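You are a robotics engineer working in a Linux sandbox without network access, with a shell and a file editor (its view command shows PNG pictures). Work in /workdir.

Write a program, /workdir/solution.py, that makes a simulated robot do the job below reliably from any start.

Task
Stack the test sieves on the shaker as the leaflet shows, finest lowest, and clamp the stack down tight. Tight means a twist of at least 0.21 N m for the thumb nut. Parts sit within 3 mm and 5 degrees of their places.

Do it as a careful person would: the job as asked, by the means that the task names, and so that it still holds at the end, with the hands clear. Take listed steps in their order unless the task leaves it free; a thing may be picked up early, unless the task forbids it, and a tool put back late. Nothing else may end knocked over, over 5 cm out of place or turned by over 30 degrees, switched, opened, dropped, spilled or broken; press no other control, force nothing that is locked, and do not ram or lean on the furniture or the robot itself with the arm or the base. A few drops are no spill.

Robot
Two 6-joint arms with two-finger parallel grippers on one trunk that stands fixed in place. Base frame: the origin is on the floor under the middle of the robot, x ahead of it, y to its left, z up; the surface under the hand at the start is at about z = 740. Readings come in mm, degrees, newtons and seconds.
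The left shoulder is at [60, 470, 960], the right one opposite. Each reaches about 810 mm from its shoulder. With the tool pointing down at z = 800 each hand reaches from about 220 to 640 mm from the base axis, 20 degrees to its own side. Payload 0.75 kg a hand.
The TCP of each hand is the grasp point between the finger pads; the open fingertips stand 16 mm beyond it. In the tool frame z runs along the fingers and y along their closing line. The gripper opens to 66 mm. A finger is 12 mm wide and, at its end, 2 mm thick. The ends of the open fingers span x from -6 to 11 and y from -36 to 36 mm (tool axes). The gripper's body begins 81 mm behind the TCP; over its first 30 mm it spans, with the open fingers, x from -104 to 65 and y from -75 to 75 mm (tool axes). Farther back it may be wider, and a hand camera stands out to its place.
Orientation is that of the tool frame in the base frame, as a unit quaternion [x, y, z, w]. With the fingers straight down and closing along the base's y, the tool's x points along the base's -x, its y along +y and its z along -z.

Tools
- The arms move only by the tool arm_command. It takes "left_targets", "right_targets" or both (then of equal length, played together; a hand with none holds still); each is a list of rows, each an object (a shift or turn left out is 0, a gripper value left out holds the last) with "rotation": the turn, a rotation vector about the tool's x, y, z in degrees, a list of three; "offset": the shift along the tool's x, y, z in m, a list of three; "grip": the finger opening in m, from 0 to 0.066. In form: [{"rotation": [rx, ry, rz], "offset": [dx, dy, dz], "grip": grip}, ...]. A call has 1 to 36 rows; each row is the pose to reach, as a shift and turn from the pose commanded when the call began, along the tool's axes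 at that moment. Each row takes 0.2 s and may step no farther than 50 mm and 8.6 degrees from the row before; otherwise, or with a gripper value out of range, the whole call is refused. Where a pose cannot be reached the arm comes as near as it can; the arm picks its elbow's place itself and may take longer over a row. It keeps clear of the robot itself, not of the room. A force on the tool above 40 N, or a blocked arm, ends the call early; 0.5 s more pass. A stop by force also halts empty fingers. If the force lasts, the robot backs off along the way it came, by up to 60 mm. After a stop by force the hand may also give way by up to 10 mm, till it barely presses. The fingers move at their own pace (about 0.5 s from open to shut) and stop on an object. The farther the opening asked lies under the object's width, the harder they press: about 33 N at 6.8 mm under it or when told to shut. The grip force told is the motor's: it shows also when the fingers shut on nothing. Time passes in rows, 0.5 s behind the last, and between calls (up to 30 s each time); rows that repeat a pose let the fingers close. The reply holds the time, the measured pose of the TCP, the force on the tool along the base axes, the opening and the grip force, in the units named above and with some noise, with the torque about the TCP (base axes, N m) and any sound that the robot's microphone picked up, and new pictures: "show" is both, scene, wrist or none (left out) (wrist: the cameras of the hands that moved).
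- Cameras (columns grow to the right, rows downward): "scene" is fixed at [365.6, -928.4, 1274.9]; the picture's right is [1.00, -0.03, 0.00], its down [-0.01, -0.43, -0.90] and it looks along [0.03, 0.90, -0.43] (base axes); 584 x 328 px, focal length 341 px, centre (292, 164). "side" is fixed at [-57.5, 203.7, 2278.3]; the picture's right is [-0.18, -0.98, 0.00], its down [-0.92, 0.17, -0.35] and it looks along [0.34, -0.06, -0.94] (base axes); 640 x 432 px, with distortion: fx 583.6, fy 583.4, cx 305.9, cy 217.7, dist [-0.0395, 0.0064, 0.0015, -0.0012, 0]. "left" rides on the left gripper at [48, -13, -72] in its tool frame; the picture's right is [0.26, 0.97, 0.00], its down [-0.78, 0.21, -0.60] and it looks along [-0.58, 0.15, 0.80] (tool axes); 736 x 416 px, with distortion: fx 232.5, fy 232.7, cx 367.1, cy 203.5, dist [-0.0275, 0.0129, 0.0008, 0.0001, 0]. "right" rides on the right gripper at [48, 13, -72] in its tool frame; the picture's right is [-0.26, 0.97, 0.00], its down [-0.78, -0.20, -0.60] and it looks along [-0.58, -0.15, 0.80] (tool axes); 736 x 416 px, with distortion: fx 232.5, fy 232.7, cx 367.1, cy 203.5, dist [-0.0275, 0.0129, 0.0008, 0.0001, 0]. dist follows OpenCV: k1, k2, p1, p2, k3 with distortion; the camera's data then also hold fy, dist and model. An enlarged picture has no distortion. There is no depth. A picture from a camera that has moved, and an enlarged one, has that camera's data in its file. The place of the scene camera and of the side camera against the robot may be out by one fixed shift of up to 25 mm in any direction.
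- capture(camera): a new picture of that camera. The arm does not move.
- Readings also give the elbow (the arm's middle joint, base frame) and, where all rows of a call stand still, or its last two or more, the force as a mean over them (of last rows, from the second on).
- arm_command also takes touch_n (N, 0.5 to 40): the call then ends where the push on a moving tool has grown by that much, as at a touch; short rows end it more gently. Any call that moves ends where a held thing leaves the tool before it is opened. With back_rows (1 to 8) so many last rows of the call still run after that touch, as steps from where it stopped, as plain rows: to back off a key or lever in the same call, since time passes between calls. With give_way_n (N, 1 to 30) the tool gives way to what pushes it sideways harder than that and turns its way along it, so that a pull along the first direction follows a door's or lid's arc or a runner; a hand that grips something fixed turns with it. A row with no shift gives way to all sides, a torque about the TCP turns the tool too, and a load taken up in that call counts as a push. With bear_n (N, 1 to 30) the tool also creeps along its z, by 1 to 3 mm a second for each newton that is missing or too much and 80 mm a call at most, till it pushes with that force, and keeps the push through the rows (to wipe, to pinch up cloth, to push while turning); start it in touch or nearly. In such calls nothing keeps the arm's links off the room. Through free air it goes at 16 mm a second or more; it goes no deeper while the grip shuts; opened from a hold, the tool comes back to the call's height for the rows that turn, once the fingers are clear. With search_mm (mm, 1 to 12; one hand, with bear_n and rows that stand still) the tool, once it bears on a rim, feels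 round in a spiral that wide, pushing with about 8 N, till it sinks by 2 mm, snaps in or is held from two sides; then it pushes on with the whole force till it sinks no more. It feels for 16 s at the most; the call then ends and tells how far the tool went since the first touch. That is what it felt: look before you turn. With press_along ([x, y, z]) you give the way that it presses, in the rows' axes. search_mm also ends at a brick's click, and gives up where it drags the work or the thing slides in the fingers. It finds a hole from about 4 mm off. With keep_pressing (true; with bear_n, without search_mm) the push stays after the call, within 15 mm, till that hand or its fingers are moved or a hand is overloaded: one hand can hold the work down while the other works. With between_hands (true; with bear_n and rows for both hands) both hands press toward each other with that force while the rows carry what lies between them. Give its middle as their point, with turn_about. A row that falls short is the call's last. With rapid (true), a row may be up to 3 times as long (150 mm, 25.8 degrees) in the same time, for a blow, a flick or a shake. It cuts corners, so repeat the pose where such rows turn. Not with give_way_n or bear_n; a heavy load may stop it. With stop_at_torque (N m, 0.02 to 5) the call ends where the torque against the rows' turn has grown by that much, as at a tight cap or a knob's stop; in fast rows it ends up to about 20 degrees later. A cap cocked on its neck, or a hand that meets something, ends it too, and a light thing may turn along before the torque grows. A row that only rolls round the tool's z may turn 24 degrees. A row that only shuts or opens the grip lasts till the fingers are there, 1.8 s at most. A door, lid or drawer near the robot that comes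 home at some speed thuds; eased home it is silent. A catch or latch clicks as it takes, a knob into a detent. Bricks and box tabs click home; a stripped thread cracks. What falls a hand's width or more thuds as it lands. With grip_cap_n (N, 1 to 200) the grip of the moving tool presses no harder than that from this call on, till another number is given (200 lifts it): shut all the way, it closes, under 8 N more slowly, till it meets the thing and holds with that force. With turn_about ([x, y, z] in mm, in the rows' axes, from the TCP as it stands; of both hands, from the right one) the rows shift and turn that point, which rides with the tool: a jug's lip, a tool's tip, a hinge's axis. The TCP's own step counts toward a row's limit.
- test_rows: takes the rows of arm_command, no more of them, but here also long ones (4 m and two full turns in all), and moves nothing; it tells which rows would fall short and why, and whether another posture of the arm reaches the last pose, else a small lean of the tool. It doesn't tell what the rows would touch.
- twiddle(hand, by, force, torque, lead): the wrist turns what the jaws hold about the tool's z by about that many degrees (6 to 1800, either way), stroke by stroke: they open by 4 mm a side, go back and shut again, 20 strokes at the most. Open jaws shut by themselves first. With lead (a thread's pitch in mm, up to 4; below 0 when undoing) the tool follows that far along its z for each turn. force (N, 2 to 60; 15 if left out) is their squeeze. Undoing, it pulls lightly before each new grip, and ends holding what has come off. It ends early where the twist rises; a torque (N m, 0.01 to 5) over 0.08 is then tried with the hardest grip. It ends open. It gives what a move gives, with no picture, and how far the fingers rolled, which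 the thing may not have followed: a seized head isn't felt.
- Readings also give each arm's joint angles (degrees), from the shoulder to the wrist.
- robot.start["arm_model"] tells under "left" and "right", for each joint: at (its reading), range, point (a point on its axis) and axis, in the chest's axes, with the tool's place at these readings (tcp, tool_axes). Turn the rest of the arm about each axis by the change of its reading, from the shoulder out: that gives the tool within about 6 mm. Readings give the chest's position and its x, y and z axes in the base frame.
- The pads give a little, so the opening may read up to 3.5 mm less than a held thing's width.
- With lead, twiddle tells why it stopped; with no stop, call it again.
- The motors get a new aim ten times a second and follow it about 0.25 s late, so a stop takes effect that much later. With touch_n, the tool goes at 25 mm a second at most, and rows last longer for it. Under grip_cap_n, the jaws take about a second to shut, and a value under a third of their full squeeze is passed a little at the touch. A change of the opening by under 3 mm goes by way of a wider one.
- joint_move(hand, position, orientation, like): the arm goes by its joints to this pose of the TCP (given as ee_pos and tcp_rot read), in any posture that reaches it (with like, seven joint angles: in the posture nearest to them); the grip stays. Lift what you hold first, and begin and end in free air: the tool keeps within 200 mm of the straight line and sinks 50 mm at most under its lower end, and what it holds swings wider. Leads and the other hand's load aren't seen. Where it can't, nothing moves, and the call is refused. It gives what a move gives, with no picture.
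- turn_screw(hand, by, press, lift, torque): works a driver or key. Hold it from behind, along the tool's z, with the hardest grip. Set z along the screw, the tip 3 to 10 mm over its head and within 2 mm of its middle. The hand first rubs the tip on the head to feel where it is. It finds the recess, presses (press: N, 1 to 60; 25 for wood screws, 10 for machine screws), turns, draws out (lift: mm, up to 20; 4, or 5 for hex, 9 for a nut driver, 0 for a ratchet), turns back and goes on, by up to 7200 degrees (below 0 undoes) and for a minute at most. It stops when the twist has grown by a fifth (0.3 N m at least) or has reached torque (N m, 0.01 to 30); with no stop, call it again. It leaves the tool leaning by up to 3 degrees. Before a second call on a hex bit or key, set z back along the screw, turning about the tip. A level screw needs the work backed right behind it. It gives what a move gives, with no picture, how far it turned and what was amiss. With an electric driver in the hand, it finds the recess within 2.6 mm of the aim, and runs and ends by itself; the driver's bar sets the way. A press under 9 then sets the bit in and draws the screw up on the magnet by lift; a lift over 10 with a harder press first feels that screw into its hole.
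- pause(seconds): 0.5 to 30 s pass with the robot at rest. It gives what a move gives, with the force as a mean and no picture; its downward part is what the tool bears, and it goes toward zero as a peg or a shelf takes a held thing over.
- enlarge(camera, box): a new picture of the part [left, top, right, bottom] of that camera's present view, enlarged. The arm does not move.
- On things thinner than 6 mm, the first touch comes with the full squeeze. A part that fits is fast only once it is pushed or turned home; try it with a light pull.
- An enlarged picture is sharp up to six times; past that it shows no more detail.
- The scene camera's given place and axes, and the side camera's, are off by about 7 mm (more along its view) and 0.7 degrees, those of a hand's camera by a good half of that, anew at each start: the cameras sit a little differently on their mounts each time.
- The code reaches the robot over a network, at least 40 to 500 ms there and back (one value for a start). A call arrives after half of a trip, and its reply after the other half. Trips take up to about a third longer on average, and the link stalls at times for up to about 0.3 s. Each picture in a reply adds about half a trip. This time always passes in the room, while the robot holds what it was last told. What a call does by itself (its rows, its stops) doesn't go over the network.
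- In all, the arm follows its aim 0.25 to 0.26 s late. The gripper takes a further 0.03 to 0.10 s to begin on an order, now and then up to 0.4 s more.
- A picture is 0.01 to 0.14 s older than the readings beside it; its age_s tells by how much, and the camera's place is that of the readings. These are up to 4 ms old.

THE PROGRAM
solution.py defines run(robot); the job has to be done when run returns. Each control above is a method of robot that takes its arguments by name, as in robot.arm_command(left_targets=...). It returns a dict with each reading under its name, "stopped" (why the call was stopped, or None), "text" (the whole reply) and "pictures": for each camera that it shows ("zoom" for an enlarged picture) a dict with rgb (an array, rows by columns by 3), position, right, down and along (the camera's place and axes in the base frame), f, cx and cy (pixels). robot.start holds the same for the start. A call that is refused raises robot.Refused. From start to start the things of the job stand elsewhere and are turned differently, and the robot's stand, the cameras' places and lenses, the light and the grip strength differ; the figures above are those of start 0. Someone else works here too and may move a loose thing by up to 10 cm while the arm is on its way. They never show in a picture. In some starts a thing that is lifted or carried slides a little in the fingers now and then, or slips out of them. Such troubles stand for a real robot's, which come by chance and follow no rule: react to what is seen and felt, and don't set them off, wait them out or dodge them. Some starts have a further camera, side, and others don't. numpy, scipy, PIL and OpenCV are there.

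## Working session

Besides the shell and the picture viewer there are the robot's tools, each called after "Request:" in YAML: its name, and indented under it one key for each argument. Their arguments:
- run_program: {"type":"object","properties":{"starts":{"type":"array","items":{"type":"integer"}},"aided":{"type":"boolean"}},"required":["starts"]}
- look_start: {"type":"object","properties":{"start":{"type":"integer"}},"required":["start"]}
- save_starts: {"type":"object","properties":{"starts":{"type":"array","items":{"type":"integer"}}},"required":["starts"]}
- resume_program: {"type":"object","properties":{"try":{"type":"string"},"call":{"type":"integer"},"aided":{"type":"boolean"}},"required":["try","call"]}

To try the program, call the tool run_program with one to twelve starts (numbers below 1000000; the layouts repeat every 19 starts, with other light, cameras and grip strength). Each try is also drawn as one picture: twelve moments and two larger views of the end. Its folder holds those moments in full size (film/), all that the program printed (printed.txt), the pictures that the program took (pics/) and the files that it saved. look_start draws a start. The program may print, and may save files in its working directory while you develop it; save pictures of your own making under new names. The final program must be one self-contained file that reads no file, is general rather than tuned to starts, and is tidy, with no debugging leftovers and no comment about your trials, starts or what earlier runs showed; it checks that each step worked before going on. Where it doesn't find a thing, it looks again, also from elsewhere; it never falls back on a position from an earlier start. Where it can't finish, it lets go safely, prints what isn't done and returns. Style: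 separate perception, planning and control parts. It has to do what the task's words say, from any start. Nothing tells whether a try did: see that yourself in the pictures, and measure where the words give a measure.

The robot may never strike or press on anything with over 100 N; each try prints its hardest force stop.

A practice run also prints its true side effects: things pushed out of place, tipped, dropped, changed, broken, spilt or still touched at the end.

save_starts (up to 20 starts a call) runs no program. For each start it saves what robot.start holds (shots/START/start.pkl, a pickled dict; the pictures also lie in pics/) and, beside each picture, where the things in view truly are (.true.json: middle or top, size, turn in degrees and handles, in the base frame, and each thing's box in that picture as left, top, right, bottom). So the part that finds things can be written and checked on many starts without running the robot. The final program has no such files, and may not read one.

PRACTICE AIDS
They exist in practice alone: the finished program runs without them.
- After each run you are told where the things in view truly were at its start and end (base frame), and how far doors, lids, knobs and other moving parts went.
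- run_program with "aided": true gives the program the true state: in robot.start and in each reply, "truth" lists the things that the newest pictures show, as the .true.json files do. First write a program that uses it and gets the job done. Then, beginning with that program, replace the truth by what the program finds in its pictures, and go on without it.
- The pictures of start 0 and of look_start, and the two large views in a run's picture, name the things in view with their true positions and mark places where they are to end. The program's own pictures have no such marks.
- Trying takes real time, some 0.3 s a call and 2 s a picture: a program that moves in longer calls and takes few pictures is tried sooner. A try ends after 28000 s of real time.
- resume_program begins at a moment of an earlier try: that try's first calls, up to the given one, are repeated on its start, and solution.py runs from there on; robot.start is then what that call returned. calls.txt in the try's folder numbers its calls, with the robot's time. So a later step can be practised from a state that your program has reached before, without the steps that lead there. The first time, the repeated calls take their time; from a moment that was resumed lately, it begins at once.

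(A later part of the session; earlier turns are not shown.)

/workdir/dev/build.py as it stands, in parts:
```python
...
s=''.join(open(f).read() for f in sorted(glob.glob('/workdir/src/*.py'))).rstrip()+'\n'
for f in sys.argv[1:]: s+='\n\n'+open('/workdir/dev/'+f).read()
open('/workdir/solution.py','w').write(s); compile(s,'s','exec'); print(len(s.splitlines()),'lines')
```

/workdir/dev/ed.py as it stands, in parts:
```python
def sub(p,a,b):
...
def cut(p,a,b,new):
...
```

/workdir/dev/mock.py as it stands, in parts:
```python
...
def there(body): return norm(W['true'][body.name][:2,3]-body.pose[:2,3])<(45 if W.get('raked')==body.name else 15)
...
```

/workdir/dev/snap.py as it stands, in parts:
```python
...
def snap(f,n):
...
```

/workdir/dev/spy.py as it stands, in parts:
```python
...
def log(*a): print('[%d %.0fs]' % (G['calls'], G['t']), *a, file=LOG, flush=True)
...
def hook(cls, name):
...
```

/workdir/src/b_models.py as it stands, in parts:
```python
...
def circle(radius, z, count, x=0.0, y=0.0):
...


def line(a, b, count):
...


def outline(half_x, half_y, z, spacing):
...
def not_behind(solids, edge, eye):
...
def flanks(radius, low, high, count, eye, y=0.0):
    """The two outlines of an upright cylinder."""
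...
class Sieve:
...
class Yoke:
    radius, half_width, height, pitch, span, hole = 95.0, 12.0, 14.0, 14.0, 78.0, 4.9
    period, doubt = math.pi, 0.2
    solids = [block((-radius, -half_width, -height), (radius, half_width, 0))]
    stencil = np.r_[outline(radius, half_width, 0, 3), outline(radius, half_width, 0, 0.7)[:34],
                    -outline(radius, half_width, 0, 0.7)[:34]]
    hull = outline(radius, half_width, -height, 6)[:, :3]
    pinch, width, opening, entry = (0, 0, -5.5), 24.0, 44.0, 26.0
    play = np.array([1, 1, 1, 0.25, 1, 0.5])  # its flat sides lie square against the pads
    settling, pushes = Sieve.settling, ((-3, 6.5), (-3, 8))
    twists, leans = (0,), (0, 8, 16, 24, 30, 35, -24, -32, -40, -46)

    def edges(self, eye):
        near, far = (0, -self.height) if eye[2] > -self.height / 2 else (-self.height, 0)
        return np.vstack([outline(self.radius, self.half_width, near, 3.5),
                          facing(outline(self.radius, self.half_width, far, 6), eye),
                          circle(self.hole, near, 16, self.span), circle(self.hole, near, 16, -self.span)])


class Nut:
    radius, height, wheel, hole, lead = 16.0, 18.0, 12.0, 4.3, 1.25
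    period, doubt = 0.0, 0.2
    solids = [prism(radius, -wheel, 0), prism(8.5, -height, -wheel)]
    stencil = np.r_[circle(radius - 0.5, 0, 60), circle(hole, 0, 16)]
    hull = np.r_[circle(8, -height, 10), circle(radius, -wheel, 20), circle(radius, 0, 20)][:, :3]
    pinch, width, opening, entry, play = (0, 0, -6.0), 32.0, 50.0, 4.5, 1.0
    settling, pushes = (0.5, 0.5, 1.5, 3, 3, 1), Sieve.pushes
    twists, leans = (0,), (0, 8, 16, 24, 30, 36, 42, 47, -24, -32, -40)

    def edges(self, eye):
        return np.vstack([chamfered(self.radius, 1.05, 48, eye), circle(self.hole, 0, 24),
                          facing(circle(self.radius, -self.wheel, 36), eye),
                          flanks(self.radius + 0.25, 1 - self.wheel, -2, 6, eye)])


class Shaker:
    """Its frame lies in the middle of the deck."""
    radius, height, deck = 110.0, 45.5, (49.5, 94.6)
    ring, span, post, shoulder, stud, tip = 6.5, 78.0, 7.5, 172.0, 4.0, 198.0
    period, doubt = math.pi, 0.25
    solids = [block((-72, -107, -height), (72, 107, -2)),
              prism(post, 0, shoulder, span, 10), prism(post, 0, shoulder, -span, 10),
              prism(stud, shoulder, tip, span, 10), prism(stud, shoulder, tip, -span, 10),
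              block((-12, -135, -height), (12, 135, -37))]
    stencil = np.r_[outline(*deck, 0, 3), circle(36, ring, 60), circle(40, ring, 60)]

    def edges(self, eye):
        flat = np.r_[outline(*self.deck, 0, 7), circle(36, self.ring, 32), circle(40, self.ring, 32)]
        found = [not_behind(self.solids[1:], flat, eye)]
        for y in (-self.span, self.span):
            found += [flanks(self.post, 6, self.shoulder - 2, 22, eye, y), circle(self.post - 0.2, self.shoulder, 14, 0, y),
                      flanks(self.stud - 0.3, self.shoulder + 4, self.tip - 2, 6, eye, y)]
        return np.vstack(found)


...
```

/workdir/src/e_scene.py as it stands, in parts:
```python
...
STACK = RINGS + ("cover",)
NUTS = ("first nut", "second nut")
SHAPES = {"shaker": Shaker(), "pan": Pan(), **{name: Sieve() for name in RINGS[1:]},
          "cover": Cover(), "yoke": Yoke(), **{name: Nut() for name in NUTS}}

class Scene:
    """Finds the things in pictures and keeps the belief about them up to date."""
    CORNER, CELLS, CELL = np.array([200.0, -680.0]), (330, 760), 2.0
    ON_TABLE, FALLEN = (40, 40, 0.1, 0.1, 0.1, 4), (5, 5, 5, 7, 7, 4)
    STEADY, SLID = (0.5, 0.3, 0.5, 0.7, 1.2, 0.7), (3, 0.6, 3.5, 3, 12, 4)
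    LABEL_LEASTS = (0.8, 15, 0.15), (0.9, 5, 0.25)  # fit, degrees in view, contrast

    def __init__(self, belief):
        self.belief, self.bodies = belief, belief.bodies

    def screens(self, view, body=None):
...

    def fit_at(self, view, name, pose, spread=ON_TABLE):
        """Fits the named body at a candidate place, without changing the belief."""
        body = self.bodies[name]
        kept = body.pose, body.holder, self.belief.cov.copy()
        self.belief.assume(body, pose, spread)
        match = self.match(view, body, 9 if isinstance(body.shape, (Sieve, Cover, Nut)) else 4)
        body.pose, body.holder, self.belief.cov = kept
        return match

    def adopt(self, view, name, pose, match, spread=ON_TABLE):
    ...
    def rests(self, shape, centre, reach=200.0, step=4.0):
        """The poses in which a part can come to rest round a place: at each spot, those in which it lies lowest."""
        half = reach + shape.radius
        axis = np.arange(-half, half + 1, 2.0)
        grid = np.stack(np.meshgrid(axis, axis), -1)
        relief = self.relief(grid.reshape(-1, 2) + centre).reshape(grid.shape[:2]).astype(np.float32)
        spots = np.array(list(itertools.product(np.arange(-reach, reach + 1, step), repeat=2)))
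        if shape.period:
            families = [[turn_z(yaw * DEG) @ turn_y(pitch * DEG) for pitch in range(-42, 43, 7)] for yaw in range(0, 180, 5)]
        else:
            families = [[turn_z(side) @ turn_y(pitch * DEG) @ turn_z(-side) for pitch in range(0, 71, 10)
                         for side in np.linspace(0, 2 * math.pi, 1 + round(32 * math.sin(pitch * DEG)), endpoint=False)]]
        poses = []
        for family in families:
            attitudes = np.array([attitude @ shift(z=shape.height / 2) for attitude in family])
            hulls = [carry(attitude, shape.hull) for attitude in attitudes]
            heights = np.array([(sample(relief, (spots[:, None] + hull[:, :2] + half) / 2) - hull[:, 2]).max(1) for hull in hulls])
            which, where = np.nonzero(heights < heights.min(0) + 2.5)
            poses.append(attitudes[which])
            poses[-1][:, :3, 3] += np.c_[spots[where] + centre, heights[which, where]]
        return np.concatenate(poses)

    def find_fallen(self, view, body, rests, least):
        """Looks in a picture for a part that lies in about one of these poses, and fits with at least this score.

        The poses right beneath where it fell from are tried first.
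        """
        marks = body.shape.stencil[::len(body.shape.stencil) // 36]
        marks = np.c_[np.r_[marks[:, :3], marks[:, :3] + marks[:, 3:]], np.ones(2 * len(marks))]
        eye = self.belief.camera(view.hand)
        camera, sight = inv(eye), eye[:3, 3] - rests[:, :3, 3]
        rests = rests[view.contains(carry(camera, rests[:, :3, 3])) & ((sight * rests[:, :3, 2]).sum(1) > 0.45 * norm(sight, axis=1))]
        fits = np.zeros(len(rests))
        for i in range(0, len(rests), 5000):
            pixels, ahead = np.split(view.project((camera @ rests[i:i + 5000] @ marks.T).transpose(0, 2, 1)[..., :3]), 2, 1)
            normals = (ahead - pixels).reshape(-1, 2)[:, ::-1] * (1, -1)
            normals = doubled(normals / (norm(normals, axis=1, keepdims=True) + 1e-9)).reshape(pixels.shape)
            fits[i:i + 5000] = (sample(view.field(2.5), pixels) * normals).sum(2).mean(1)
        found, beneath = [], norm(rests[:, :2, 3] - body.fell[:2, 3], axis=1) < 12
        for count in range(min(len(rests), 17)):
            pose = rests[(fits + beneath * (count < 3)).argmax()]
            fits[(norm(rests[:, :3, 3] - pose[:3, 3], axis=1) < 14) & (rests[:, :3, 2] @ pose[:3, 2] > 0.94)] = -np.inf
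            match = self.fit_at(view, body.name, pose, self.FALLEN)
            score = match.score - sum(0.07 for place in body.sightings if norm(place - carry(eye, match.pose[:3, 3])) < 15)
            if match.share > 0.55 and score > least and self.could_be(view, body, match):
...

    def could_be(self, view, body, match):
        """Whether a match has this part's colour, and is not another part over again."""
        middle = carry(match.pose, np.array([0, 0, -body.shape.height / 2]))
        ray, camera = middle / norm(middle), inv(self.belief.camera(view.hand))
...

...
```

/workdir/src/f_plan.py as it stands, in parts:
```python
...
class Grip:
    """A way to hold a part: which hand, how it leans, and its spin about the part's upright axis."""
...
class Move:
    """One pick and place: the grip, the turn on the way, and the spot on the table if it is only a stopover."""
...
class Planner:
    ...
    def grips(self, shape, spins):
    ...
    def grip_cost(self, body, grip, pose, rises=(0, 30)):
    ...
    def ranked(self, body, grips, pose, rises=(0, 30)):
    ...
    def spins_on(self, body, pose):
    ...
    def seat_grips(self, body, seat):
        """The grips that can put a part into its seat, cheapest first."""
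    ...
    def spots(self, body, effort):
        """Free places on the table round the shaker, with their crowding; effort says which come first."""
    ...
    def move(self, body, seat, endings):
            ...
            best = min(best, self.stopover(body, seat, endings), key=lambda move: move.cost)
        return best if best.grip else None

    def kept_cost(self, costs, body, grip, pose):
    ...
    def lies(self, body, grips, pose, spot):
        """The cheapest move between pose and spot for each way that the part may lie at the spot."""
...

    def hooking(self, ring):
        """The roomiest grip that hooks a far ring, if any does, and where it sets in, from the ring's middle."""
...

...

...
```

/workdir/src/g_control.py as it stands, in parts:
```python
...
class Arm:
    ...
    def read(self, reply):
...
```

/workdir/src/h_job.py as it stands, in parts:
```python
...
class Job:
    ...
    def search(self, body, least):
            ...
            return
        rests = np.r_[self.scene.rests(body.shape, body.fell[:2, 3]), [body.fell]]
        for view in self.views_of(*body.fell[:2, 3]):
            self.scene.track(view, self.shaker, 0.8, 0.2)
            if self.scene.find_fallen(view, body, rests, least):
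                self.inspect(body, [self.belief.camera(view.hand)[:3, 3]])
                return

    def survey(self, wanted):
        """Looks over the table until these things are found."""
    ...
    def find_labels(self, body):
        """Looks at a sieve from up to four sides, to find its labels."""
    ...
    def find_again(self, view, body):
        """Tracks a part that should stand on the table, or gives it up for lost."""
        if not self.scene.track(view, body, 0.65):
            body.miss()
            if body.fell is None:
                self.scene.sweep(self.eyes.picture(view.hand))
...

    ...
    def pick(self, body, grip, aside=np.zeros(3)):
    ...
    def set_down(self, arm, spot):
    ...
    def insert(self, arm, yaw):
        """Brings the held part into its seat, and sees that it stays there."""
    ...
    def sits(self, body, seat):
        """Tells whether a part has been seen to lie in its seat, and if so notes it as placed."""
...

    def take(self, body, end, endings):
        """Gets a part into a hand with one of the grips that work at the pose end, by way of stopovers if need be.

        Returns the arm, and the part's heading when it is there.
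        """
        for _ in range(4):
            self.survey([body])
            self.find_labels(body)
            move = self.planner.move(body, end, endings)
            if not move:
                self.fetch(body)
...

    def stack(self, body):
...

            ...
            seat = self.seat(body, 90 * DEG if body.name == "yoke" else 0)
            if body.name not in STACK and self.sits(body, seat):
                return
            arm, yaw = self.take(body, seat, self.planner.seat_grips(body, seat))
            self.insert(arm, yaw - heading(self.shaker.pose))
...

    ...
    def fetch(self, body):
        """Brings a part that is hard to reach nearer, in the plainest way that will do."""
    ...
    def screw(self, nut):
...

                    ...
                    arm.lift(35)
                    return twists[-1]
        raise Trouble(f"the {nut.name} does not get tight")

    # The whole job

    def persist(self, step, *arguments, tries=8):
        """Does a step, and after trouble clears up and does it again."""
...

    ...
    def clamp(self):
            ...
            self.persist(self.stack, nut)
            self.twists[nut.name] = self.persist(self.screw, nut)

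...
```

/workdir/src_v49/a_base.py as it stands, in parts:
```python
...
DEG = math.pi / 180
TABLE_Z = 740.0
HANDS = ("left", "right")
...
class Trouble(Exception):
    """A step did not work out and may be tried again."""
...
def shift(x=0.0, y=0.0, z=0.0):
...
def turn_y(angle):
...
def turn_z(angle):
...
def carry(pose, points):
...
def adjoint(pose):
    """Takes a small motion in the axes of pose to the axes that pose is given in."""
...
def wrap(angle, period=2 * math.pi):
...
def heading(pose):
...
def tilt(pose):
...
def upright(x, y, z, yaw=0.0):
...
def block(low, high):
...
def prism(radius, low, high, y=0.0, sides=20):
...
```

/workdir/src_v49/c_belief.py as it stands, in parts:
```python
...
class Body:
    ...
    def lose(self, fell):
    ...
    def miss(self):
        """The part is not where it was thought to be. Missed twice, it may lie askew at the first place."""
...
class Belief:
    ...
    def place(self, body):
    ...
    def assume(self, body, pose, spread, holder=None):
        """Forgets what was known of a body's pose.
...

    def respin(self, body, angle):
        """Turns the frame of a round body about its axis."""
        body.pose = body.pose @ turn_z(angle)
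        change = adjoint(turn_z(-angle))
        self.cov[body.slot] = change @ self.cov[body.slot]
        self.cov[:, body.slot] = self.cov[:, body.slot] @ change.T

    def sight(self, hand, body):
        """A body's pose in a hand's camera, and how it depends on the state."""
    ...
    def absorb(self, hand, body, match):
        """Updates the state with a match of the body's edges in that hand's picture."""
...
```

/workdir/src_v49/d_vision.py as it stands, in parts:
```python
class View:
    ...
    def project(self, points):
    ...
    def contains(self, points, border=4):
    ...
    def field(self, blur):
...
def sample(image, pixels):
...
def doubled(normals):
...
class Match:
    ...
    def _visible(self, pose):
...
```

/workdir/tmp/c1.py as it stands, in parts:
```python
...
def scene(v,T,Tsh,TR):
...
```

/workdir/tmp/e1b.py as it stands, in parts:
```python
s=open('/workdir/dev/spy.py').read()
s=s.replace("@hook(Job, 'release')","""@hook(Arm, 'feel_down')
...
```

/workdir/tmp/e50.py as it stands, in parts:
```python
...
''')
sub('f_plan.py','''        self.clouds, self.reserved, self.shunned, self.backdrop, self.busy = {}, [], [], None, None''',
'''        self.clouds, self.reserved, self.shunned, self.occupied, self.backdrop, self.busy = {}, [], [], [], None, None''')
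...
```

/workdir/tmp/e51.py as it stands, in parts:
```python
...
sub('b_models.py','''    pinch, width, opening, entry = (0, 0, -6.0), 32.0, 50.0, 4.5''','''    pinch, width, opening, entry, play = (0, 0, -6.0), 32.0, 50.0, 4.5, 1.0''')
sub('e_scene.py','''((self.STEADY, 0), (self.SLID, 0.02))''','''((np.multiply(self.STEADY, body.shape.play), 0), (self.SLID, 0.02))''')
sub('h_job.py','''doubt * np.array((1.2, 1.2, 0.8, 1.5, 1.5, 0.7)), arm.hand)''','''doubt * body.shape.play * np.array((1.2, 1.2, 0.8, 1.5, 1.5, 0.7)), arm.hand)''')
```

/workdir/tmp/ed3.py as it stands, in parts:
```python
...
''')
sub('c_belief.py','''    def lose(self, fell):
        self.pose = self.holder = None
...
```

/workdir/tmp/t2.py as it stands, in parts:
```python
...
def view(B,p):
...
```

View /workdir/tmp/v.png

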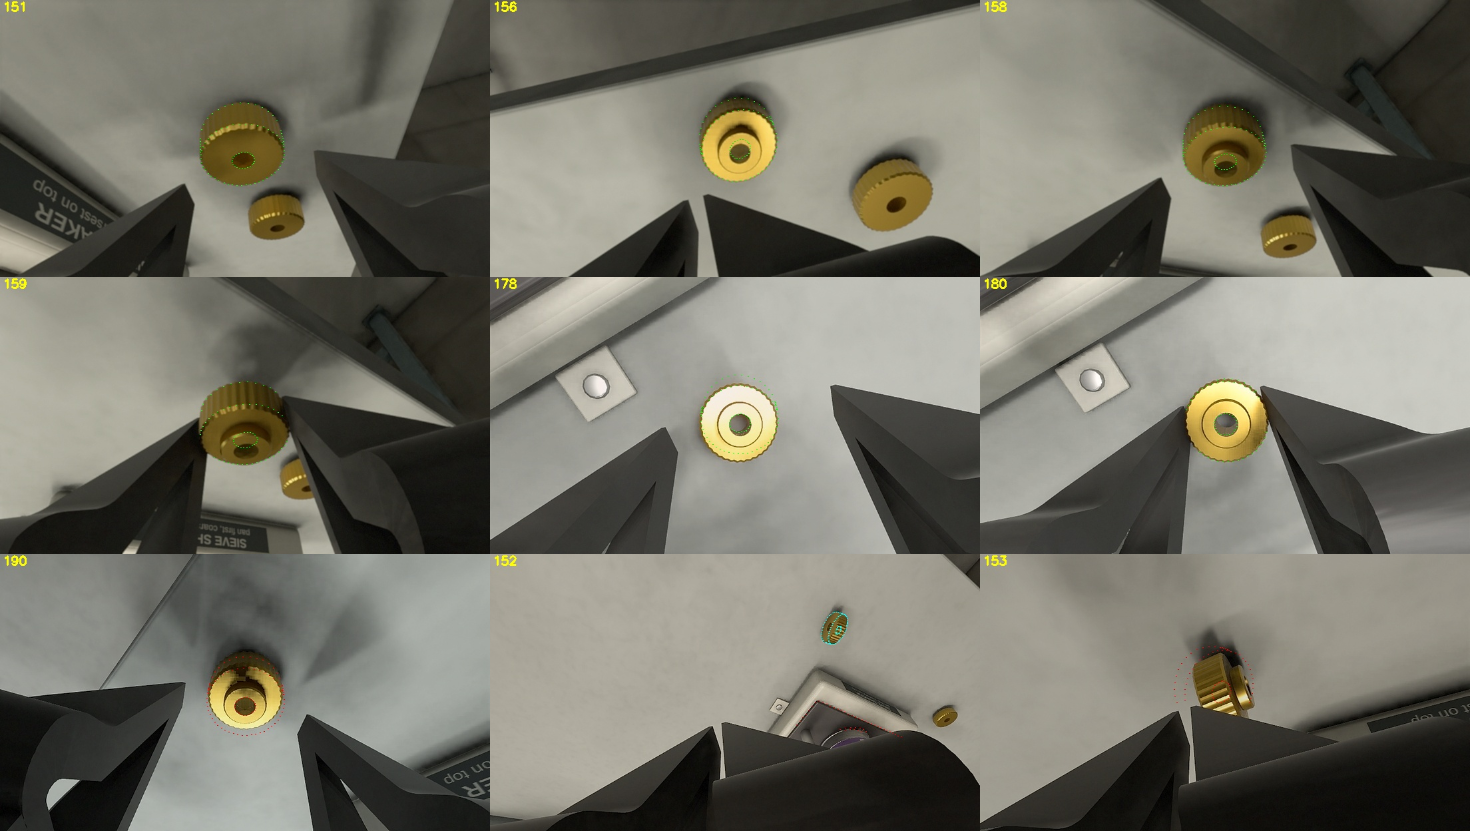

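```bash
cd /workdir; sed -n 33,132p src/a_base.py; sed -n 1,30p src/b_models.py; sed -n 80,159p src/d_vision.py; sed -n 42,60p dev/spy.py; sed -n 113,117p dev/spy.py; sed -n 1,37p dev/spy.py | grep -n "def state" -A8
```

```text
# ---------------------------------------------------------------- geometry

def shift(x=0.0, y=0.0, z=0.0):
    pose = np.eye(4)
    pose[:3, 3] = x, y, z
    return pose


def turn_y(angle):
    c, s = math.cos(angle), math.sin(angle)
    return np.array([[c, 0, s, 0], [0, 1, 0, 0], [-s, 0, c, 0], [0, 0, 0, 1.0]])


def turn_z(angle):
    c, s = math.cos(angle), math.sin(angle)
    return np.array([[c, -s, 0, 0], [s, c, 0, 0], [0, 0, 1, 0], [0, 0, 0, 1.0]])


def to_pose(step):
    """The pose given by a shift and a rotation vector."""
    pose = shift(*step[:3])
    pose[:3, :3] = cv2.Rodrigues(np.array(step[3:], float))[0]
    return pose


def to_step(pose):
    return np.r_[pose[:3, 3], Rotation.from_matrix(pose[:3, :3]).as_rotvec()]


def carry(pose, points):
    return points @ pose[:3, :3].T + pose[:3, 3]


def adjoint(pose):
    """Takes a small motion in the axes of pose to the axes that pose is given in."""
    out = np.zeros((6, 6))
    out[:3, :3] = out[3:, 3:] = pose[:3, :3]
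    out[:3, 3:] = np.cross(pose[:3, 3], pose[:3, :3].T).T
    return out


def blend(a, b, share):
    return a @ to_pose(share * to_step(inv(a) @ b))


def wrap(angle, period=2 * math.pi):
    return (angle + period / 2) % period - period / 2


def bearing(vector):
    return math.atan2(vector[1], vector[0])


def heading(pose):
    return bearing(pose[:, 0])


def tilt(pose):
    return math.acos(np.clip(pose[2, 2], -1, 1))


def toward(angle):
    return np.array([math.cos(angle), math.sin(angle), 0])


def upright(x, y, z, yaw=0.0):
    return shift(x, y, z) @ turn_z(yaw)


def tool_down(yaw, lean=0.0):
    """Fingers down. The camera is on the side opposite to yaw; lean lowers that side."""
    return turn_z(yaw) @ turn_y(math.pi - lean)


# Convex solids are arrays of planes: outward normal and offset.

def block(low, high):
    return np.r_[np.c_[np.eye(3), -np.array(high, float)], np.c_[-np.eye(3), low]]


def prism(radius, low, high, y=0.0, sides=20):
    a = np.arange(sides) * 2 * math.pi / sides
    walls = np.c_[np.cos(a), np.sin(a), 0 * a, -radius * math.cos(math.pi / sides) - y * np.sin(a)]
    return np.r_[walls, [[0, 0, 1, -high], [0, 0, -1, low]]]


def distance_to(solid, points):
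    return (points @ solid[:, :3].T + solid[:, 3]).max(1)


def hidden_by(solid, points, eye, margin):
    """Which points the solid, grown by margin, hides from the eye."""
    a = points @ solid[:, :3].T + solid[:, 3] - margin
    b = solid[:, :3] @ eye + solid[:, 3] - margin
    t = a / np.where(abs(a - b) < 1e-9, 1e-9, a - b)
    enter = np.where(a > 0, np.where(b > 0, 2, t), 0).max(1)
    leave = np.where((a <= 0) & (b > 0), t, 1).min(1)
    return enter < leave


# ------------------------------------------------------------------ models
# An edge is an array of rows: a point and the edge's direction there. A part's shape gives its
# edges, its solids and the points that it can rest on (hull), the angle after which it looks the
# same (period, 0 if round), how far a fit of it is trusted (doubt), how it is gripped, how deep it
# sinks into its seat (entry), and how far beyond the seat it is pushed to get how near (pushes).

def circle(radius, z, count, x=0.0, y=0.0):
    a = (np.arange(count) + 0.5) * 2 * math.pi / count
    c, s = np.cos(a), np.sin(a)
    return np.c_[x + radius * c, y + radius * s, z + 0 * a, -s, c, 0 * a]


def line(a, b, count):
    a, b = np.array(a, float), np.array(b, float)
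    share = (np.arange(count)[:, None] + 0.5) / count
    return np.c_[a + share * (b - a), np.tile((b - a) / norm(b - a), (count, 1))]


def outline(half_x, half_y, z, spacing):
    corners = [(half_x, half_y, z), (-half_x, half_y, z), (-half_x, -half_y, z), (half_x, -half_y, z)]
    return np.vstack([line(corners[i - 1], corners[i], max(3, int(math.dist(corners[i - 1], corners[i]) / spacing)))
                      for i in range(4)])


def facing(edge, eye):
    """The part of an anticlockwise edge whose wall faces the eye."""
    sight = eye - edge[:, :3]
    return edge[sight[:, 0] * edge[:, 4] - sight[:, 1] * edge[:, 3] > 0.05 * norm(sight, axis=1)]


        self.extent = extent(view.project(carry(expected, edges[:, :3])))
        best = self._search(expected, edges, None)
        for _ in range(3):
            if best[2] > 0.97:
                break
            again = self._search(best[0], edges, 5.0)
            if again[1] < best[1] + 0.01:
                break
            best = again
        self.pose = best[0]
        edges = self._visible(self.pose)
        if len(edges) >= 12:
            self.middle = edges[:, :3].mean(0)
            self.pose, self.score, self.support, self.information, self.pull = self._refine(self.pose, edges, (1.5, 1.2, 1.2))

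    def _visible(self, pose):
        edges = self.shape.edges(inv(pose)[:3, 3])
        points = carry(pose, edges[:, :3])
        shown = self.view.contains(points)
        shown[shown] = unscreened(points[shown], self.screens)
        self.share = shown.sum() / max(len(shown), 1)
        return edges[shown]

    def _linearise(self, pose, edges):
        """Pixels, edge normals, and the pixels' motion with the pose."""
        points = carry(pose, edges[:, :3])
        pixels = self.view.project(points)
        by_shift = np.stack([self.view.project(points + 0.01 * axis) - pixels for axis in pose[:3, :3].T], -1) / 0.01
        motion = np.concatenate([by_shift, np.cross(edges[:, None, :3], by_shift)], -1)
        if not self.shape.period:
            motion[..., 5] = 0
        normals = (by_shift @ edges[:, 3:, None])[:, ::-1, 0] * (1, -1)
        return pixels, normals / (norm(normals, axis=1, keepdims=True) + 1e-9), motion

    def _search(self, pose, edges, within):
        """Draws poses round this one, at most some pixels away, and refines those that best fit the blurred edges."""
        pixels, normals, motion = self._linearise(pose, edges[::1 + len(edges) // 110])
        metric = np.einsum("nij,nik->jk", motion, motion) / len(pixels)
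        cov = inv(inv(self.cov) + metric / within ** 2 * 2) if within else self.cov
        spread = math.sqrt(np.trace(metric @ cov) / 2)
        draws = self.DRAWS[:int(min(4000, 300 + 200 * spread))]
        steps = 1.2 * draws @ np.linalg.cholesky(cov).T
        moves = np.einsum("nij,mj->mni", motion, steps)
        blur = float(np.clip(round(spread / 5), 1, 6))
        fits = (sample(self.view.field(blur), pixels + moves) * doubled(normals)).sum(2).mean(1)
        fits *= np.exp(-0.008 * (draws ** 2).sum(1))
        starts = [pose]
        for _ in range(int(min(6, 2 * spread))):
            best = fits.argmax()
            starts.append(pose @ to_pose(steps[best]))
            fits[norm(moves - moves[best], axis=2).mean(1) < 1.5 * blur] = -np.inf
        spreads = np.linspace(1 + 1.3 * blur, 1.2, 4)
        return max((self._refine(start, edges, spreads) for start in starts), key=lambda result: result[1])

    def _refine(self, pose, edges, spreads):
        prior = inv(self.cov)
        for spread in spreads:
            pixels, normals, motion = self._linearise(pose, edges)
            rows = np.einsum("ni,nij->nj", normals, motion)
            offsets, weights = self.view.nearest_edges(pixels, normals, spread)
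            away, step = to_step(inv(self.expected) @ pose), np.zeros(6)
            for _ in range(3):
                trust = weights / (1 + ((offsets - rows @ step) / max(0.6, spread / 2.5)) ** 2)
                information, pull = rows.T @ (rows * trust[:, None]), rows.T @ (trust * offsets)
                step = np.linalg.solve(information + prior, pull - prior @ away)
            pose = pose @ to_pose(step)
        score = weights.mean() * min(1, 1.3 * extent(pixels) / self.extent) - 0.002 * (away + step) @ prior @ (away + step)
        return pose, score, (weights > 0.2).mean(), information, pull - information @ step


def unscreened(points, screens):
    """Which points no screen hides. A screen: solids, their frame's view of the camera, and a margin."""
    free = np.ones(len(points), bool)
    for solids, camera, margin in screens:
        local = carry(camera, points)
        for solid in solids:
            free &= ~hidden_by(solid, local, camera[:3, 3], margin)
    return free


@hook(Eyes, 'picture')
def _(old, self, hand, box=None):
    flush_view(); v = old(self, hand, box); G['n'] += 1; v.n = G['n']; v.marks = []; G['view'] = v
    pickle.dump(dict(hand=hand, png=cv2.imencode('.png', v.rgb)[1], f=v.focal, c=v.centre, dist=v.dist, opening=v.opening, state=state(G['job']), truth=G['truth']), open('s%03d.pkl' % v.n, 'wb'))
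    log('  look', v.n, hand, None if box is None else np.round(box)); return v
@hook(Scene, 'match')
def _(old, self, view, body, *a, **k):
    m = old(self, view, body, *a, **k); G['m'] = m; return m
@hook(Scene, 'track')
def _(old, self, view, body, *a, **k):
    ok = old(self, view, body, *a, **k); m = G['m']; sh = m.share
    log('    track', body.name if m.shape is body.shape else 'stud', 'OK' if ok else 'FAIL', 'sup %.2f sh %.2f sc %.2f' % (m.support, sh, m.score), sixs(inv(m.expected) @ m.pose))
    if hasattr(view, 'marks') and np.isfinite(m.score): view.marks.append((carry(m.pose, m._visible(m.pose)[:, :3]), (0, 255, 0) if ok else (0, 0, 255)))
    return ok
@hook(Scene, 'adopt')
def _(old, self, view, name, pose, m, *a):
    old(self, view, name, pose, m, *a); log('    adopt', name, self.bodies[name].pose[:3, 3], 'sc %.2f' % m.score)
    if hasattr(view, 'marks'): view.marks.append((carry(m.pose, m._visible(m.pose)[:, :3]), (255, 255, 0)))
D6 = np.array([1, 1, 1, DEG, DEG, DEG])
@hook(Scene, 'find_fallen')
def _(old, self, view, body, rests, least):
    r = old(self, view, body, rests, least)
    if r: log(' FALLEN', body.name, carry(body.pose, np.array([0, 0, -body.shape.height / 2])), 'tilt %.0f' % (tilt(body.pose) / DEG), least)
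    return r
22:def state(job):
23-    B = job.belief
24-    return dict(errors={h: B.errors[h].copy() for h in HANDS}, postures=dict(B.postures), openings=dict(B.openings), cov=B.cov.copy(), mounts=B.mounts,
25-                chains={h: dict(B.chains[h].__dict__) for h in HANDS},
26-                bodies={n: {k: v for k, v in b.__dict__.items() if k != 'shape'} for n, b in B.bodies.items()},
27-                arms={h: {k: (v.name if k == 'load' and v else v) for k, v in a.__dict__.items() if k not in ('robot', 'belief', 'chain')} for h, a in job.arms.items()},
28-                job={k: v for k, v in job.__dict__.items() if isinstance(v, (set, dict, list, int, float, tuple)) and k not in ('bodies', 'arms')}, calls=G['calls'])
29-def flush_view():
30-    v = G['view']
```

```bash
cd /workdir; rm -rf src_v51; cp -r src src_v51; cat > tmp/e52.py <<'E'
import sys; sys.path.insert(0,'/workdir/dev')
from ed import *
# models
sub('b_models.py','''    settling, pushes = (0.5, 0.5, 1.5, 3, 3, 1), Sieve.pushes
    twists, leans = (0,), (0, 8, 16, 24, 30, 36, 42, 47, -24, -32, -40)
''','''    settling, pushes = (0.5, 0.5, 1.5, 3, 3, 1), Sieve.pushes
    twists, leans = (0,), (0, 8, 16, 24, 30, 36, 42, 47, -24, -32, -40)
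    core = shift(z=-wheel / 2)
''')
sub('b_models.py','''class Shaker:
''','''class TumbledNut(Nut):
    """A nut that lies some quarter turns about its y from upright. Its frame is at its top as it lies.

    core is the frame in the middle of its wheel, and righted its shape a quarter turn nearer to upright.
    """
    leans = (-45, 45, 0, 25, -25)

    def edges(self, eye):
        frame = self.core @ inv(Nut.core)
        eye, (wheel, boss) = carry(inv(frame), eye), Nut.solids
        top, under, foot = circle(15.6, 0, 48), circle(15.6, -Nut.wheel, 48), circle(Nut.boss, -Nut.height, 32)
        found = [top if eye[2] > 0 else facing(top, eye),
                 not_behind([boss], under, eye) if eye[2] < -Nut.wheel else facing(under, eye),
                 flanks(self.radius + 0.25, 1 - Nut.wheel, -1, 6, eye),
                 not_behind([wheel], np.r_[foot if eye[2] < -Nut.height else facing(foot, eye),
                                           flanks(Nut.boss, -Nut.height, -Nut.wheel, 3, eye)], eye)]
        for z in [0] * int(eye[2] > 0) + [-Nut.height] * int(eye[2] < -Nut.height):
            found.append(circle(self.hole, z, 20))
        return carry_edge(frame, np.vstack(found))


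class NutOnRim(TumbledNut):
    height, period, pinch = 32.0, 2 * math.pi, (0, 0, -18.0)
    core, righted = shift(z=-16) @ turn_y(math.pi / 2), Nut()
    solids = [block((-12, -16, -height), (6, 16, 0))]
    stencil = carry_edge(core, np.r_[circle(15.6, 6, 48)[12:36], circle(15.6, -6, 48)[12:36],
                                     line((0, 16, -5), (0, 16, 5), 4), line((0, -16, -5), (0, -16, 5), 4)])
    hull, pitches = carry(core, circle(16, 0, 24)[:, :3]), (0,)


class NutOnHead(TumbledNut):
    pinch = (0, 0, -10.0)
    core, righted = shift(z=-12) @ turn_y(math.pi), NutOnRim()
    solids = [prism(Nut.radius, -Nut.height, -6), prism(Nut.boss, -6, 0)]
    stencil = np.r_[circle(Nut.radius - 0.5, -6, 60), circle(Nut.boss, 0, 24)]
    hull = circle(Nut.radius, -Nut.height, 20)[:, :3]


class Shaker:
''')
sub('b_models.py','''    radius, height, wheel, hole, lead = 16.0, 18.0, 12.0, 4.3, 1.25''','''    radius, height, wheel, boss, hole, lead = 16.0, 18.0, 12.0, 8.5, 4.3, 1.25''')
sub('b_models.py','''prism(8.5, -height, -wheel)]''','''prism(boss, -height, -wheel)]''')
sub('b_models.py','''    hull = outline(radius, half_width, -height, 6)[:, :3]''','''    hull, pitches = outline(radius, half_width, -height, 6)[:, :3], range(-42, 43, 7)''')
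sub('b_models.py','''def facing(edge, eye):''','''def carry_edge(pose, edge):
    return np.c_[carry(pose, edge[:, :3]), edge[:, 3:] @ pose[:3, :3].T]


def facing(edge, eye):''')
# belief
sub('c_belief.py','''    def respin(self, body, angle):
        """Turns the frame of a round body about its axis."""
        body.pose = body.pose @ turn_z(angle)
        change = adjoint(turn_z(-angle))
''','''    def respin(self, body, angle):
        """Turns the frame of a round body about its axis."""
        self.reframe(body, turn_z(angle))

    def reframe(self, body, frame):
        body.pose = body.pose @ frame
        change = adjoint(inv(frame))
''')
# scene
sub('e_scene.py','''

class Scene:''','''NUT_LIES = (Nut(), NutOnRim(), NutOnHead())


class Scene:''')
sub('e_scene.py','''    def fit_at(self, view, name, pose, spread=ON_TABLE):
        """Fits the named body at a candidate place, without changing the belief."""
        body = self.bodies[name]
        kept = body.pose, body.holder, self.belief.cov.copy()
        self.belief.assume(body, pose, spread)
        match = self.match(view, body, 9 if isinstance(body.shape, (Sieve, Cover, Nut)) else 4)
        body.pose, body.holder, self.belief.cov = kept
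''','''    def fit_at(self, view, name, pose, spread=ON_TABLE, shape=None):
        """Fits the named body at a candidate place, without changing the belief."""
        body = self.bodies[name]
        kept = body.pose, body.holder, body.shape, self.belief.cov.copy()
        body.shape = shape or SHAPES[name]
        self.belief.assume(body, pose, spread)
        match = self.match(view, body, 9 if isinstance(body.shape, (Sieve, Cover, Nut)) else 4)
        body.pose, body.holder, body.shape, self.belief.cov = kept
''')
sub('e_scene.py','''        body = self.bodies[name]
        self.belief.assume(body, pose, spread)
        self.belief.absorb(view.hand, body, match)
''','''        body = self.bodies[name]
        body.shape = match.shape
        self.belief.assume(body, pose, spread)
        self.belief.absorb(view.hand, body, match)
''')
sub('e_scene.py','''            families = [[turn_z(yaw * DEG) @ turn_y(pitch * DEG) for pitch in range(-42, 43, 7)] for yaw in range(0, 180, 5)]''',
'''            families = [[turn_z(yaw) @ turn_y(pitch * DEG) for pitch in shape.pitches] for yaw in np.arange(36) / 36 * shape.period]''')
cut('e_scene.py','''    def find_fallen(self, view, body, rests, least):''','''    def could_be(''','''    def lies(self, body, reach=200.0, step=4.0):
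        """The shapes that a fallen part may have, each with the poses in which it can rest round where it fell."""
        return {shape: np.r_[self.rests(shape, body.fell[:2, 3], reach, step), [body.fell]]
                for shape in (NUT_LIES if body.name in NUTS else [body.shape])}

    def likely_rests(self, view, body, shape, rests, count):
        """Yields those poses in which a shape best fits the picture, first some right beneath where the part fell from."""
        marks = shape.stencil[::len(shape.stencil) // 36]
        marks = np.c_[np.r_[marks[:, :3], marks[:, :3] + marks[:, 3:]], np.ones(2 * len(marks))]
        eye = self.belief.camera(view.hand)
        camera, sight = inv(eye), eye[:3, 3] - rests[:, :3, 3]
        rests = rests[view.contains(carry(camera, rests[:, :3, 3])) & ((sight * rests[:, :3, 2]).sum(1) > 0.45 * norm(sight, axis=1))]
        fits = np.zeros(len(rests))
        for i in range(0, len(rests), 5000):
            pixels, ahead = np.split(view.project((camera @ rests[i:i + 5000] @ marks.T).transpose(0, 2, 1)[..., :3]), 2, 1)
            normals = (ahead - pixels).reshape(-1, 2)[:, ::-1] * (1, -1)
            normals = doubled(normals / (norm(normals, axis=1, keepdims=True) + 1e-9)).reshape(pixels.shape)
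            fits[i:i + 5000] = (sample(view.field(2.5), pixels) * normals).sum(2).mean(1)
        beneath = norm(rests[:, :2, 3] - body.fell[:2, 3], axis=1) < 12
        for tried in range(min(len(rests), count)):
            pose = rests[(fits + beneath * (tried < 3)).argmax()]
            alike = rests[:, :3, 0] @ pose[:3, 0] > 0.85 if isinstance(shape, NutOnRim) else rests[:, :3, 2] @ pose[:3, 2] > 0.94
            fits[(norm(rests[:, :3, 3] - pose[:3, 3], axis=1) < 14) & alike] = -np.inf
            yield pose

    def find_fallen(self, view, body, lies, least, count=17, sightings=()):
        """Looks in a picture for a part that lies in about one of these ways, and fits with at least this score.

        Places where it has seemed to lie before count for less.
        """
        found, eye = [], self.belief.camera(view.hand)
        for shape, rests in lies.items():
            for pose in self.likely_rests(view, body, shape, rests, count):
                match = self.fit_at(view, body.name, pose, self.FALLEN, shape)
                score = match.score - sum(0.07 for place in sightings if norm(place - carry(eye, match.pose[:3, 3])) < 15)
                if match.share > 0.55 and score > least and self.could_be(view, body, match):
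                    found.append((score * min(match.share, 0.8), pose, match))
        if found:
            self.adopt(view, body.name, *max(found, key=lambda fit: fit[0])[1:], self.FALLEN)
        return bool(found)

    def find_lie(self, view, nut):
        """Tells whether a nut that fits badly is found to lie another way up, or round, than it seemed to."""
        score, pose, fell = self.match(view, nut).score, nut.pose, nut.fell
        if score < 0.68:
            nut.lose(pose)
            if self.find_fallen(view, nut, self.lies(nut, 14, 2), max(score + 0.08, 0.56), 8):
                return True
            nut.pose, nut.fell = pose, fell
        return False

''')
sub('e_scene.py','''        middle = carry(match.pose, np.array([0, 0, -body.shape.height / 2]))''','''        middle = carry(match.pose, np.array([0, 0, -match.shape.height / 2]))''')
# plan
sub('f_plan.py','''    def hooking(self, ring):''','''    def righting(self, nut):
        """The next move for a tumbled nut, and its shape after that; the move's turn is one of its frame, to come first.

        Fingers that lean one way as they take it, and the other way as they put it down, turn it by a quarter.
        Where they cannot lean so, the nut is first taken to a place where they can.
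        """
        def turners(shape, yaw):
            return [Grip(hand, shape, 0, lean * DEG, yaw + (lean > 0) * math.pi) for hand in HANDS for lean in shape.leans[:2]]

        pose, picks = nut.pose, {}
        for yaw in [heading(pose)] if nut.shape.period else self.SPINS:
            for cost, grip in self.ranked(nut, turners(nut.shape, yaw), pose):
                picks.setdefault(grip.style, []).append((cost, grip, yaw, nut.shape.righted, -grip.lean))
        picks = [min(options, key=lambda pick: pick[0]) for options in picks.values()]
        picks += [(cost + 10, grip, heading(pose), nut.shape, grip.lean)
                  for cost, grip in self.ranked(nut, self.grips(nut.shape, self.spins_on(nut, pose)), pose)[:2]]
        best = Move(math.inf, None, 0), None
        for tried, (spot, crowding) in enumerate(self.spots(nut, lambda place: norm(place - pose[:2, 3]) + 2 * max(0, 350 - place[0]))):
            if best[0].grip and tried > 3 or tried > 20:
                break
            for (cost, grip, yaw, shape, lean), turn in itertools.product(picks, wrap(self.SPINS[::2])):
                end = upright(*spot[:2, 3], TABLE_Z + shape.height, yaw + turn)
                cost += 2 * crowding + abs(turn) / 2
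                if cost < best[0].cost:
                    cost += self.grip_cost(nut, Grip(grip.hand, shape, 0, lean, grip.spin + turn), end)
                if cost < best[0].cost and isinstance(shape, TumbledNut):
                    cost += min(self.grip_cost(nut, onward, end) for onward in turners(shape, yaw + turn))
                if cost < best[0].cost:
                    best = Move(cost, grip, yaw - heading(pose), end), shape
        if not best[0].grip:
            nut.miss()
            raise Trouble(f"the {nut.name} cannot be turned upright")
        return best

    def hooking(self, ring):''')
sub('f_plan.py','''        if not best[0].grip:
            nut.miss()
            raise Trouble(f"the {nut.name} cannot be turned upright")
        return best
''','''        return best
''')
# job
sub('h_job.py','''        rests = np.r_[self.scene.rests(body.shape, body.fell[:2, 3]), [body.fell]]
''','''        lies = self.scene.lies(body)
''')
sub('h_job.py','''            if self.scene.find_fallen(view, body, rests, least):
''','''            if self.scene.find_fallen(view, body, lies, least, sightings=body.sightings):
                body.sightings.append(body.pose[:3, 3])
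''')
sub('h_job.py','''        """Tracks a part that should stand on the table, or gives it up for lost."""
''','''        """Tracks a part that should stand on the table, or gives it up for lost."""
        if body.name in NUTS and self.scene.find_lie(view, body):
            raise Trouble(f"the {body.name} lies otherwise than it seemed")
''')
sub('h_job.py','''    def take(self, body, end, endings):
        """Gets a part into a hand with one of the grips that work at the pose end, by way of stopovers if need be.

        Returns the arm, and the part's heading when it is there.
        """
        for _ in range(4):
            self.survey([body])
            self.find_labels(body)
            move = self.planner.move(body, end, endings)
''','''    def turn_up(self, nut):
        """Brings a nut that lies on its head or its rim a step nearer to lying upright."""
        move, shape = self.planner.righting(nut)
        if not move.grip:
            return self.fetch(nut)
        self.belief.respin(nut, move.turn)
        self.pick(nut, move.grip)
        self.belief.reframe(nut, nut.shape.core @ inv(shape.core))
        nut.shape = shape
        self.set_down(self.arms[move.grip.hand], move.spot)

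    def take(self, body, seat):
        """Gets a part into a hand with one of the grips that work at its seat, by way of stopovers if need be.

        Returns the arm, and the part's heading when it is there.
        """
        for _ in range(7):
            self.survey([body])
            if isinstance(body.shape, TumbledNut):
                self.turn_up(body)
                continue
            self.find_labels(body)
            move = self.planner.move(body, seat, self.planner.seat_grips(body, seat))
''')
sub('h_job.py','''self.take(body, seat, self.planner.seat_grips(body, seat))''','''self.take(body, seat)''')
sub('h_job.py','''            if body.name not in STACK and self.sits(body, seat):''','''            if body.name not in STACK and not isinstance(body.shape, TumbledNut) and self.sits(body, seat):''')
sub('h_job.py','''                    return twists[-1]
''','''                    return twists[-1]
                if len(twists) > 6:
                    break
''')
sub('h_job.py','''    def persist(self, step, *arguments, tries=8):''','''    def persist(self, step, *arguments, tries=10):''')
sub('h_job.py','''self.persist(self.screw, nut)''','''self.persist(self.screw, nut, tries=5)''')
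E
python tmp/e52.py && python - <<'E'
import re
s=open('/workdir/dev/spy.py').read()
s=s.replace("""def _(old, self, view, body, rests, least):
    r = old(self, view, body, rests, least)
    if r: log(' FALLEN', body.name,""","""def _(old, self, view, body, rests, least, *a, **k):
    r = old(self, view, body, rests, least, *a, **k)
    if r: log(' FALLEN', body.name, type(body.shape).__name__, 'q %.2f' % body.quality,""")
s=s.replace("bodies={n: {k: v for k, v in b.__dict__.items() if k != 'shape'} for n, b in B.bodies.items()},","bodies={n: dict({k: v for k, v in b.__dict__.items() if k != 'shape'}, lie=type(b.shape).__name__) for n, b in B.bodies.items()},")
s+='''
@hook(Planner, 'righting')
def _(old, self, nut):
    t = time.process_time(); m, shape = old(self, nut)
    log('MOVE right', type(nut.shape).__name__, '->', type(shape).__name__, m.grip and (m.grip.hand, round(m.grip.lean / DEG), round(m.grip.spin / DEG), round(m.cost, 1), m.spot[:3, 3].round(), round(heading(m.spot) / DEG)), '%.1fs' % (time.process_time() - t))
    return m, shape
'''
open('/workdir/dev/spy.py','w').write(s)
E
python dev/build.py; grep -n "^import\|^from" dev/spy.py; cat dev/lib.py | head -20
cat > tmp/lie.py <<'E'
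import sys,time; sys.path.insert(0,'/workdir/dev')
from snap import *
ims=[]
for run,name,ns in (('051_start2011','second nut',(151,156,157,158,162)),('051_start2007','first nut',(178,179,183,184,189,190,196)),('051_start2009','second nut',(153,))):
  for n in ns:
    v,B,d=snap(run,n); S=Scene(B); b=B.bodies[name]
    if b.holder: b.pose=B.place(b); B.assume(b,b.pose,(2,2,1,1,1,1))
    s0=S.match(v,b).score; t=time.time(); r=S.find_lie(v,b); t=time.time()-t
    m=S.match(v,b)
    print(run,n,'was %.2f'%s0,r,type(b.shape).__name__,'now %.2f sup %.2f'%(m.score,m.support),b.pose[:3,3],'tilt %.0f head %.0f'%(tilt(b.pose)/DEG,heading(b.pose)/DEG),'%.1fs'%t)
    im=v.rgb[...,::-1].copy()[...,::-1].copy(); px=v.project(carry(m.pose,m._visible(m.pose)[:,:3])); c=px.mean(0).astype(int)
    im=cv2.resize(cv2.getRectSubPix(im,(200,200),tuple(map(float,c))),None,fx=1.5,fy=1.5)
    for p in (px-c+99.5)*1.5: cv2.circle(im,tuple(np.rint(p).astype(int)),1,(0,255,0),-1)
    ims.append(im[...,::-1])
ims+=[ims[0]*0]*(-len(ims)%5)
cv2.imwrite('tmp/v.png',np.vstack([np.hstack(ims[i:i+5]) for i in range(0,len(ims),5)]))
E
python tmp/lie.py
```

```text
2502 lines
2:import pickle, time, traceback, os, sys
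"""loads the source modules into one namespace for offline work"""
import glob,pickle,json,sys
def source(upto='z'):
    return ''.join(open(f).read() for f in sorted(glob.glob('/workdir/src/*.py')) if f.split('/')[-1][0]<=upto)
exec(compile(source(),'src','exec'),globals())
np.set_printoptions(precision=2,suppress=True,linewidth=200)
def campose(p):
    T=np.eye(4); T[:3,:3]=Rotation.from_matrix(np.c_[p['right'],p['down'],p['along']]).as_matrix(); T[:3,3]=p['position']; return T
def readpose(r,h):
    T=np.eye(4); T[:3,:3]=Rotation.from_quat(r[h+'_tcp_rot']).as_matrix(); T[:3,3]=r[h+'_ee_pos']; return T
def truth(s):
    T={}
    for f in glob.glob(f'/workdir/shots/{s%19}/pics/*.true.json'):
        for t in json.load(open(f))['things']: T[(t['name'],tuple(t['centre']))]=t
    return list(T.values())
def overlay(view,items,sc=1,gamma=.7):
    im=cv2.resize(((view.rgb[:,:,::-1]/255.)**gamma*255).astype(np.uint8),None,fx=sc,fy=sc,interpolation=cv2.INTER_CUBIC)
    for P,col in items:
        for u in (view.project(P)+.5)*sc-.5:
            if abs(u).max()<1e4:
051_start2011 151 was 0.74 False Nut now 0.74 sup 0.98 [337.55  13.74 757.97] tilt 0 head 0 0.0s
051_start2011 156 was 0.55 True NutOnHead now 0.72 sup 0.92 [296.05   6.31 755.28] tilt 2 head -0 3.3s
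051_start2011 157 was 0.56 False Nut now 0.56 sup 0.82 [294.79   6.9  753.97] tilt 5 head -1 3.1s
051_start2011 158 was 0.45 True NutOnHead now 0.56 sup 0.83 [295.09   6.46 758.49] tilt 1 head -0 3.3s
051_start2011 162 was 0.50 True NutOnHead now 0.59 sup 0.88 [307.68   9.37 759.29] tilt 0 head 0 3.3s
051_start2007 178 was 0.47 True NutOnHead now 0.89 sup 1.00 [ 526.77 -125.72  755.16] tilt 1 head 0 3.0s
051_start2007 179 was 0.47 True NutOnHead now 0.89 sup 1.00 [ 525.82 -126.7   755.64] tilt 1 head 0 2.8s
051_start2007 183 was 0.53 True NutOnHead now 0.87 sup 1.00 [ 522.69 -137.34  756.05] tilt 4 head -0 2.7s
051_start2007 184 was 0.44 True NutOnHead now 0.65 sup 0.97 [ 522.9  -137.23  759.96] tilt 0 head -0 3.2s
051_start2007 189 was 0.50 True NutOnHead now 0.74 sup 0.93 [304.1  -52.22 755.5 ] tilt 1 head -15 3.1s
051_start2007 190 was 0.46 True NutOnHead now 0.69 sup 0.97 [302.24 -51.02 759.9 ] tilt 1 head -15 3.1s
051_start2007 196 was 0.59 True NutOnHead now 0.75 sup 0.97 [305.6  -51.53 754.95] tilt 2 head 0 2.9s
051_start2009 153 was 0.29 True NutOnRim now 0.62 sup 0.92 [412.41  63.1  774.72] tilt 4 head -88 3.0s
```

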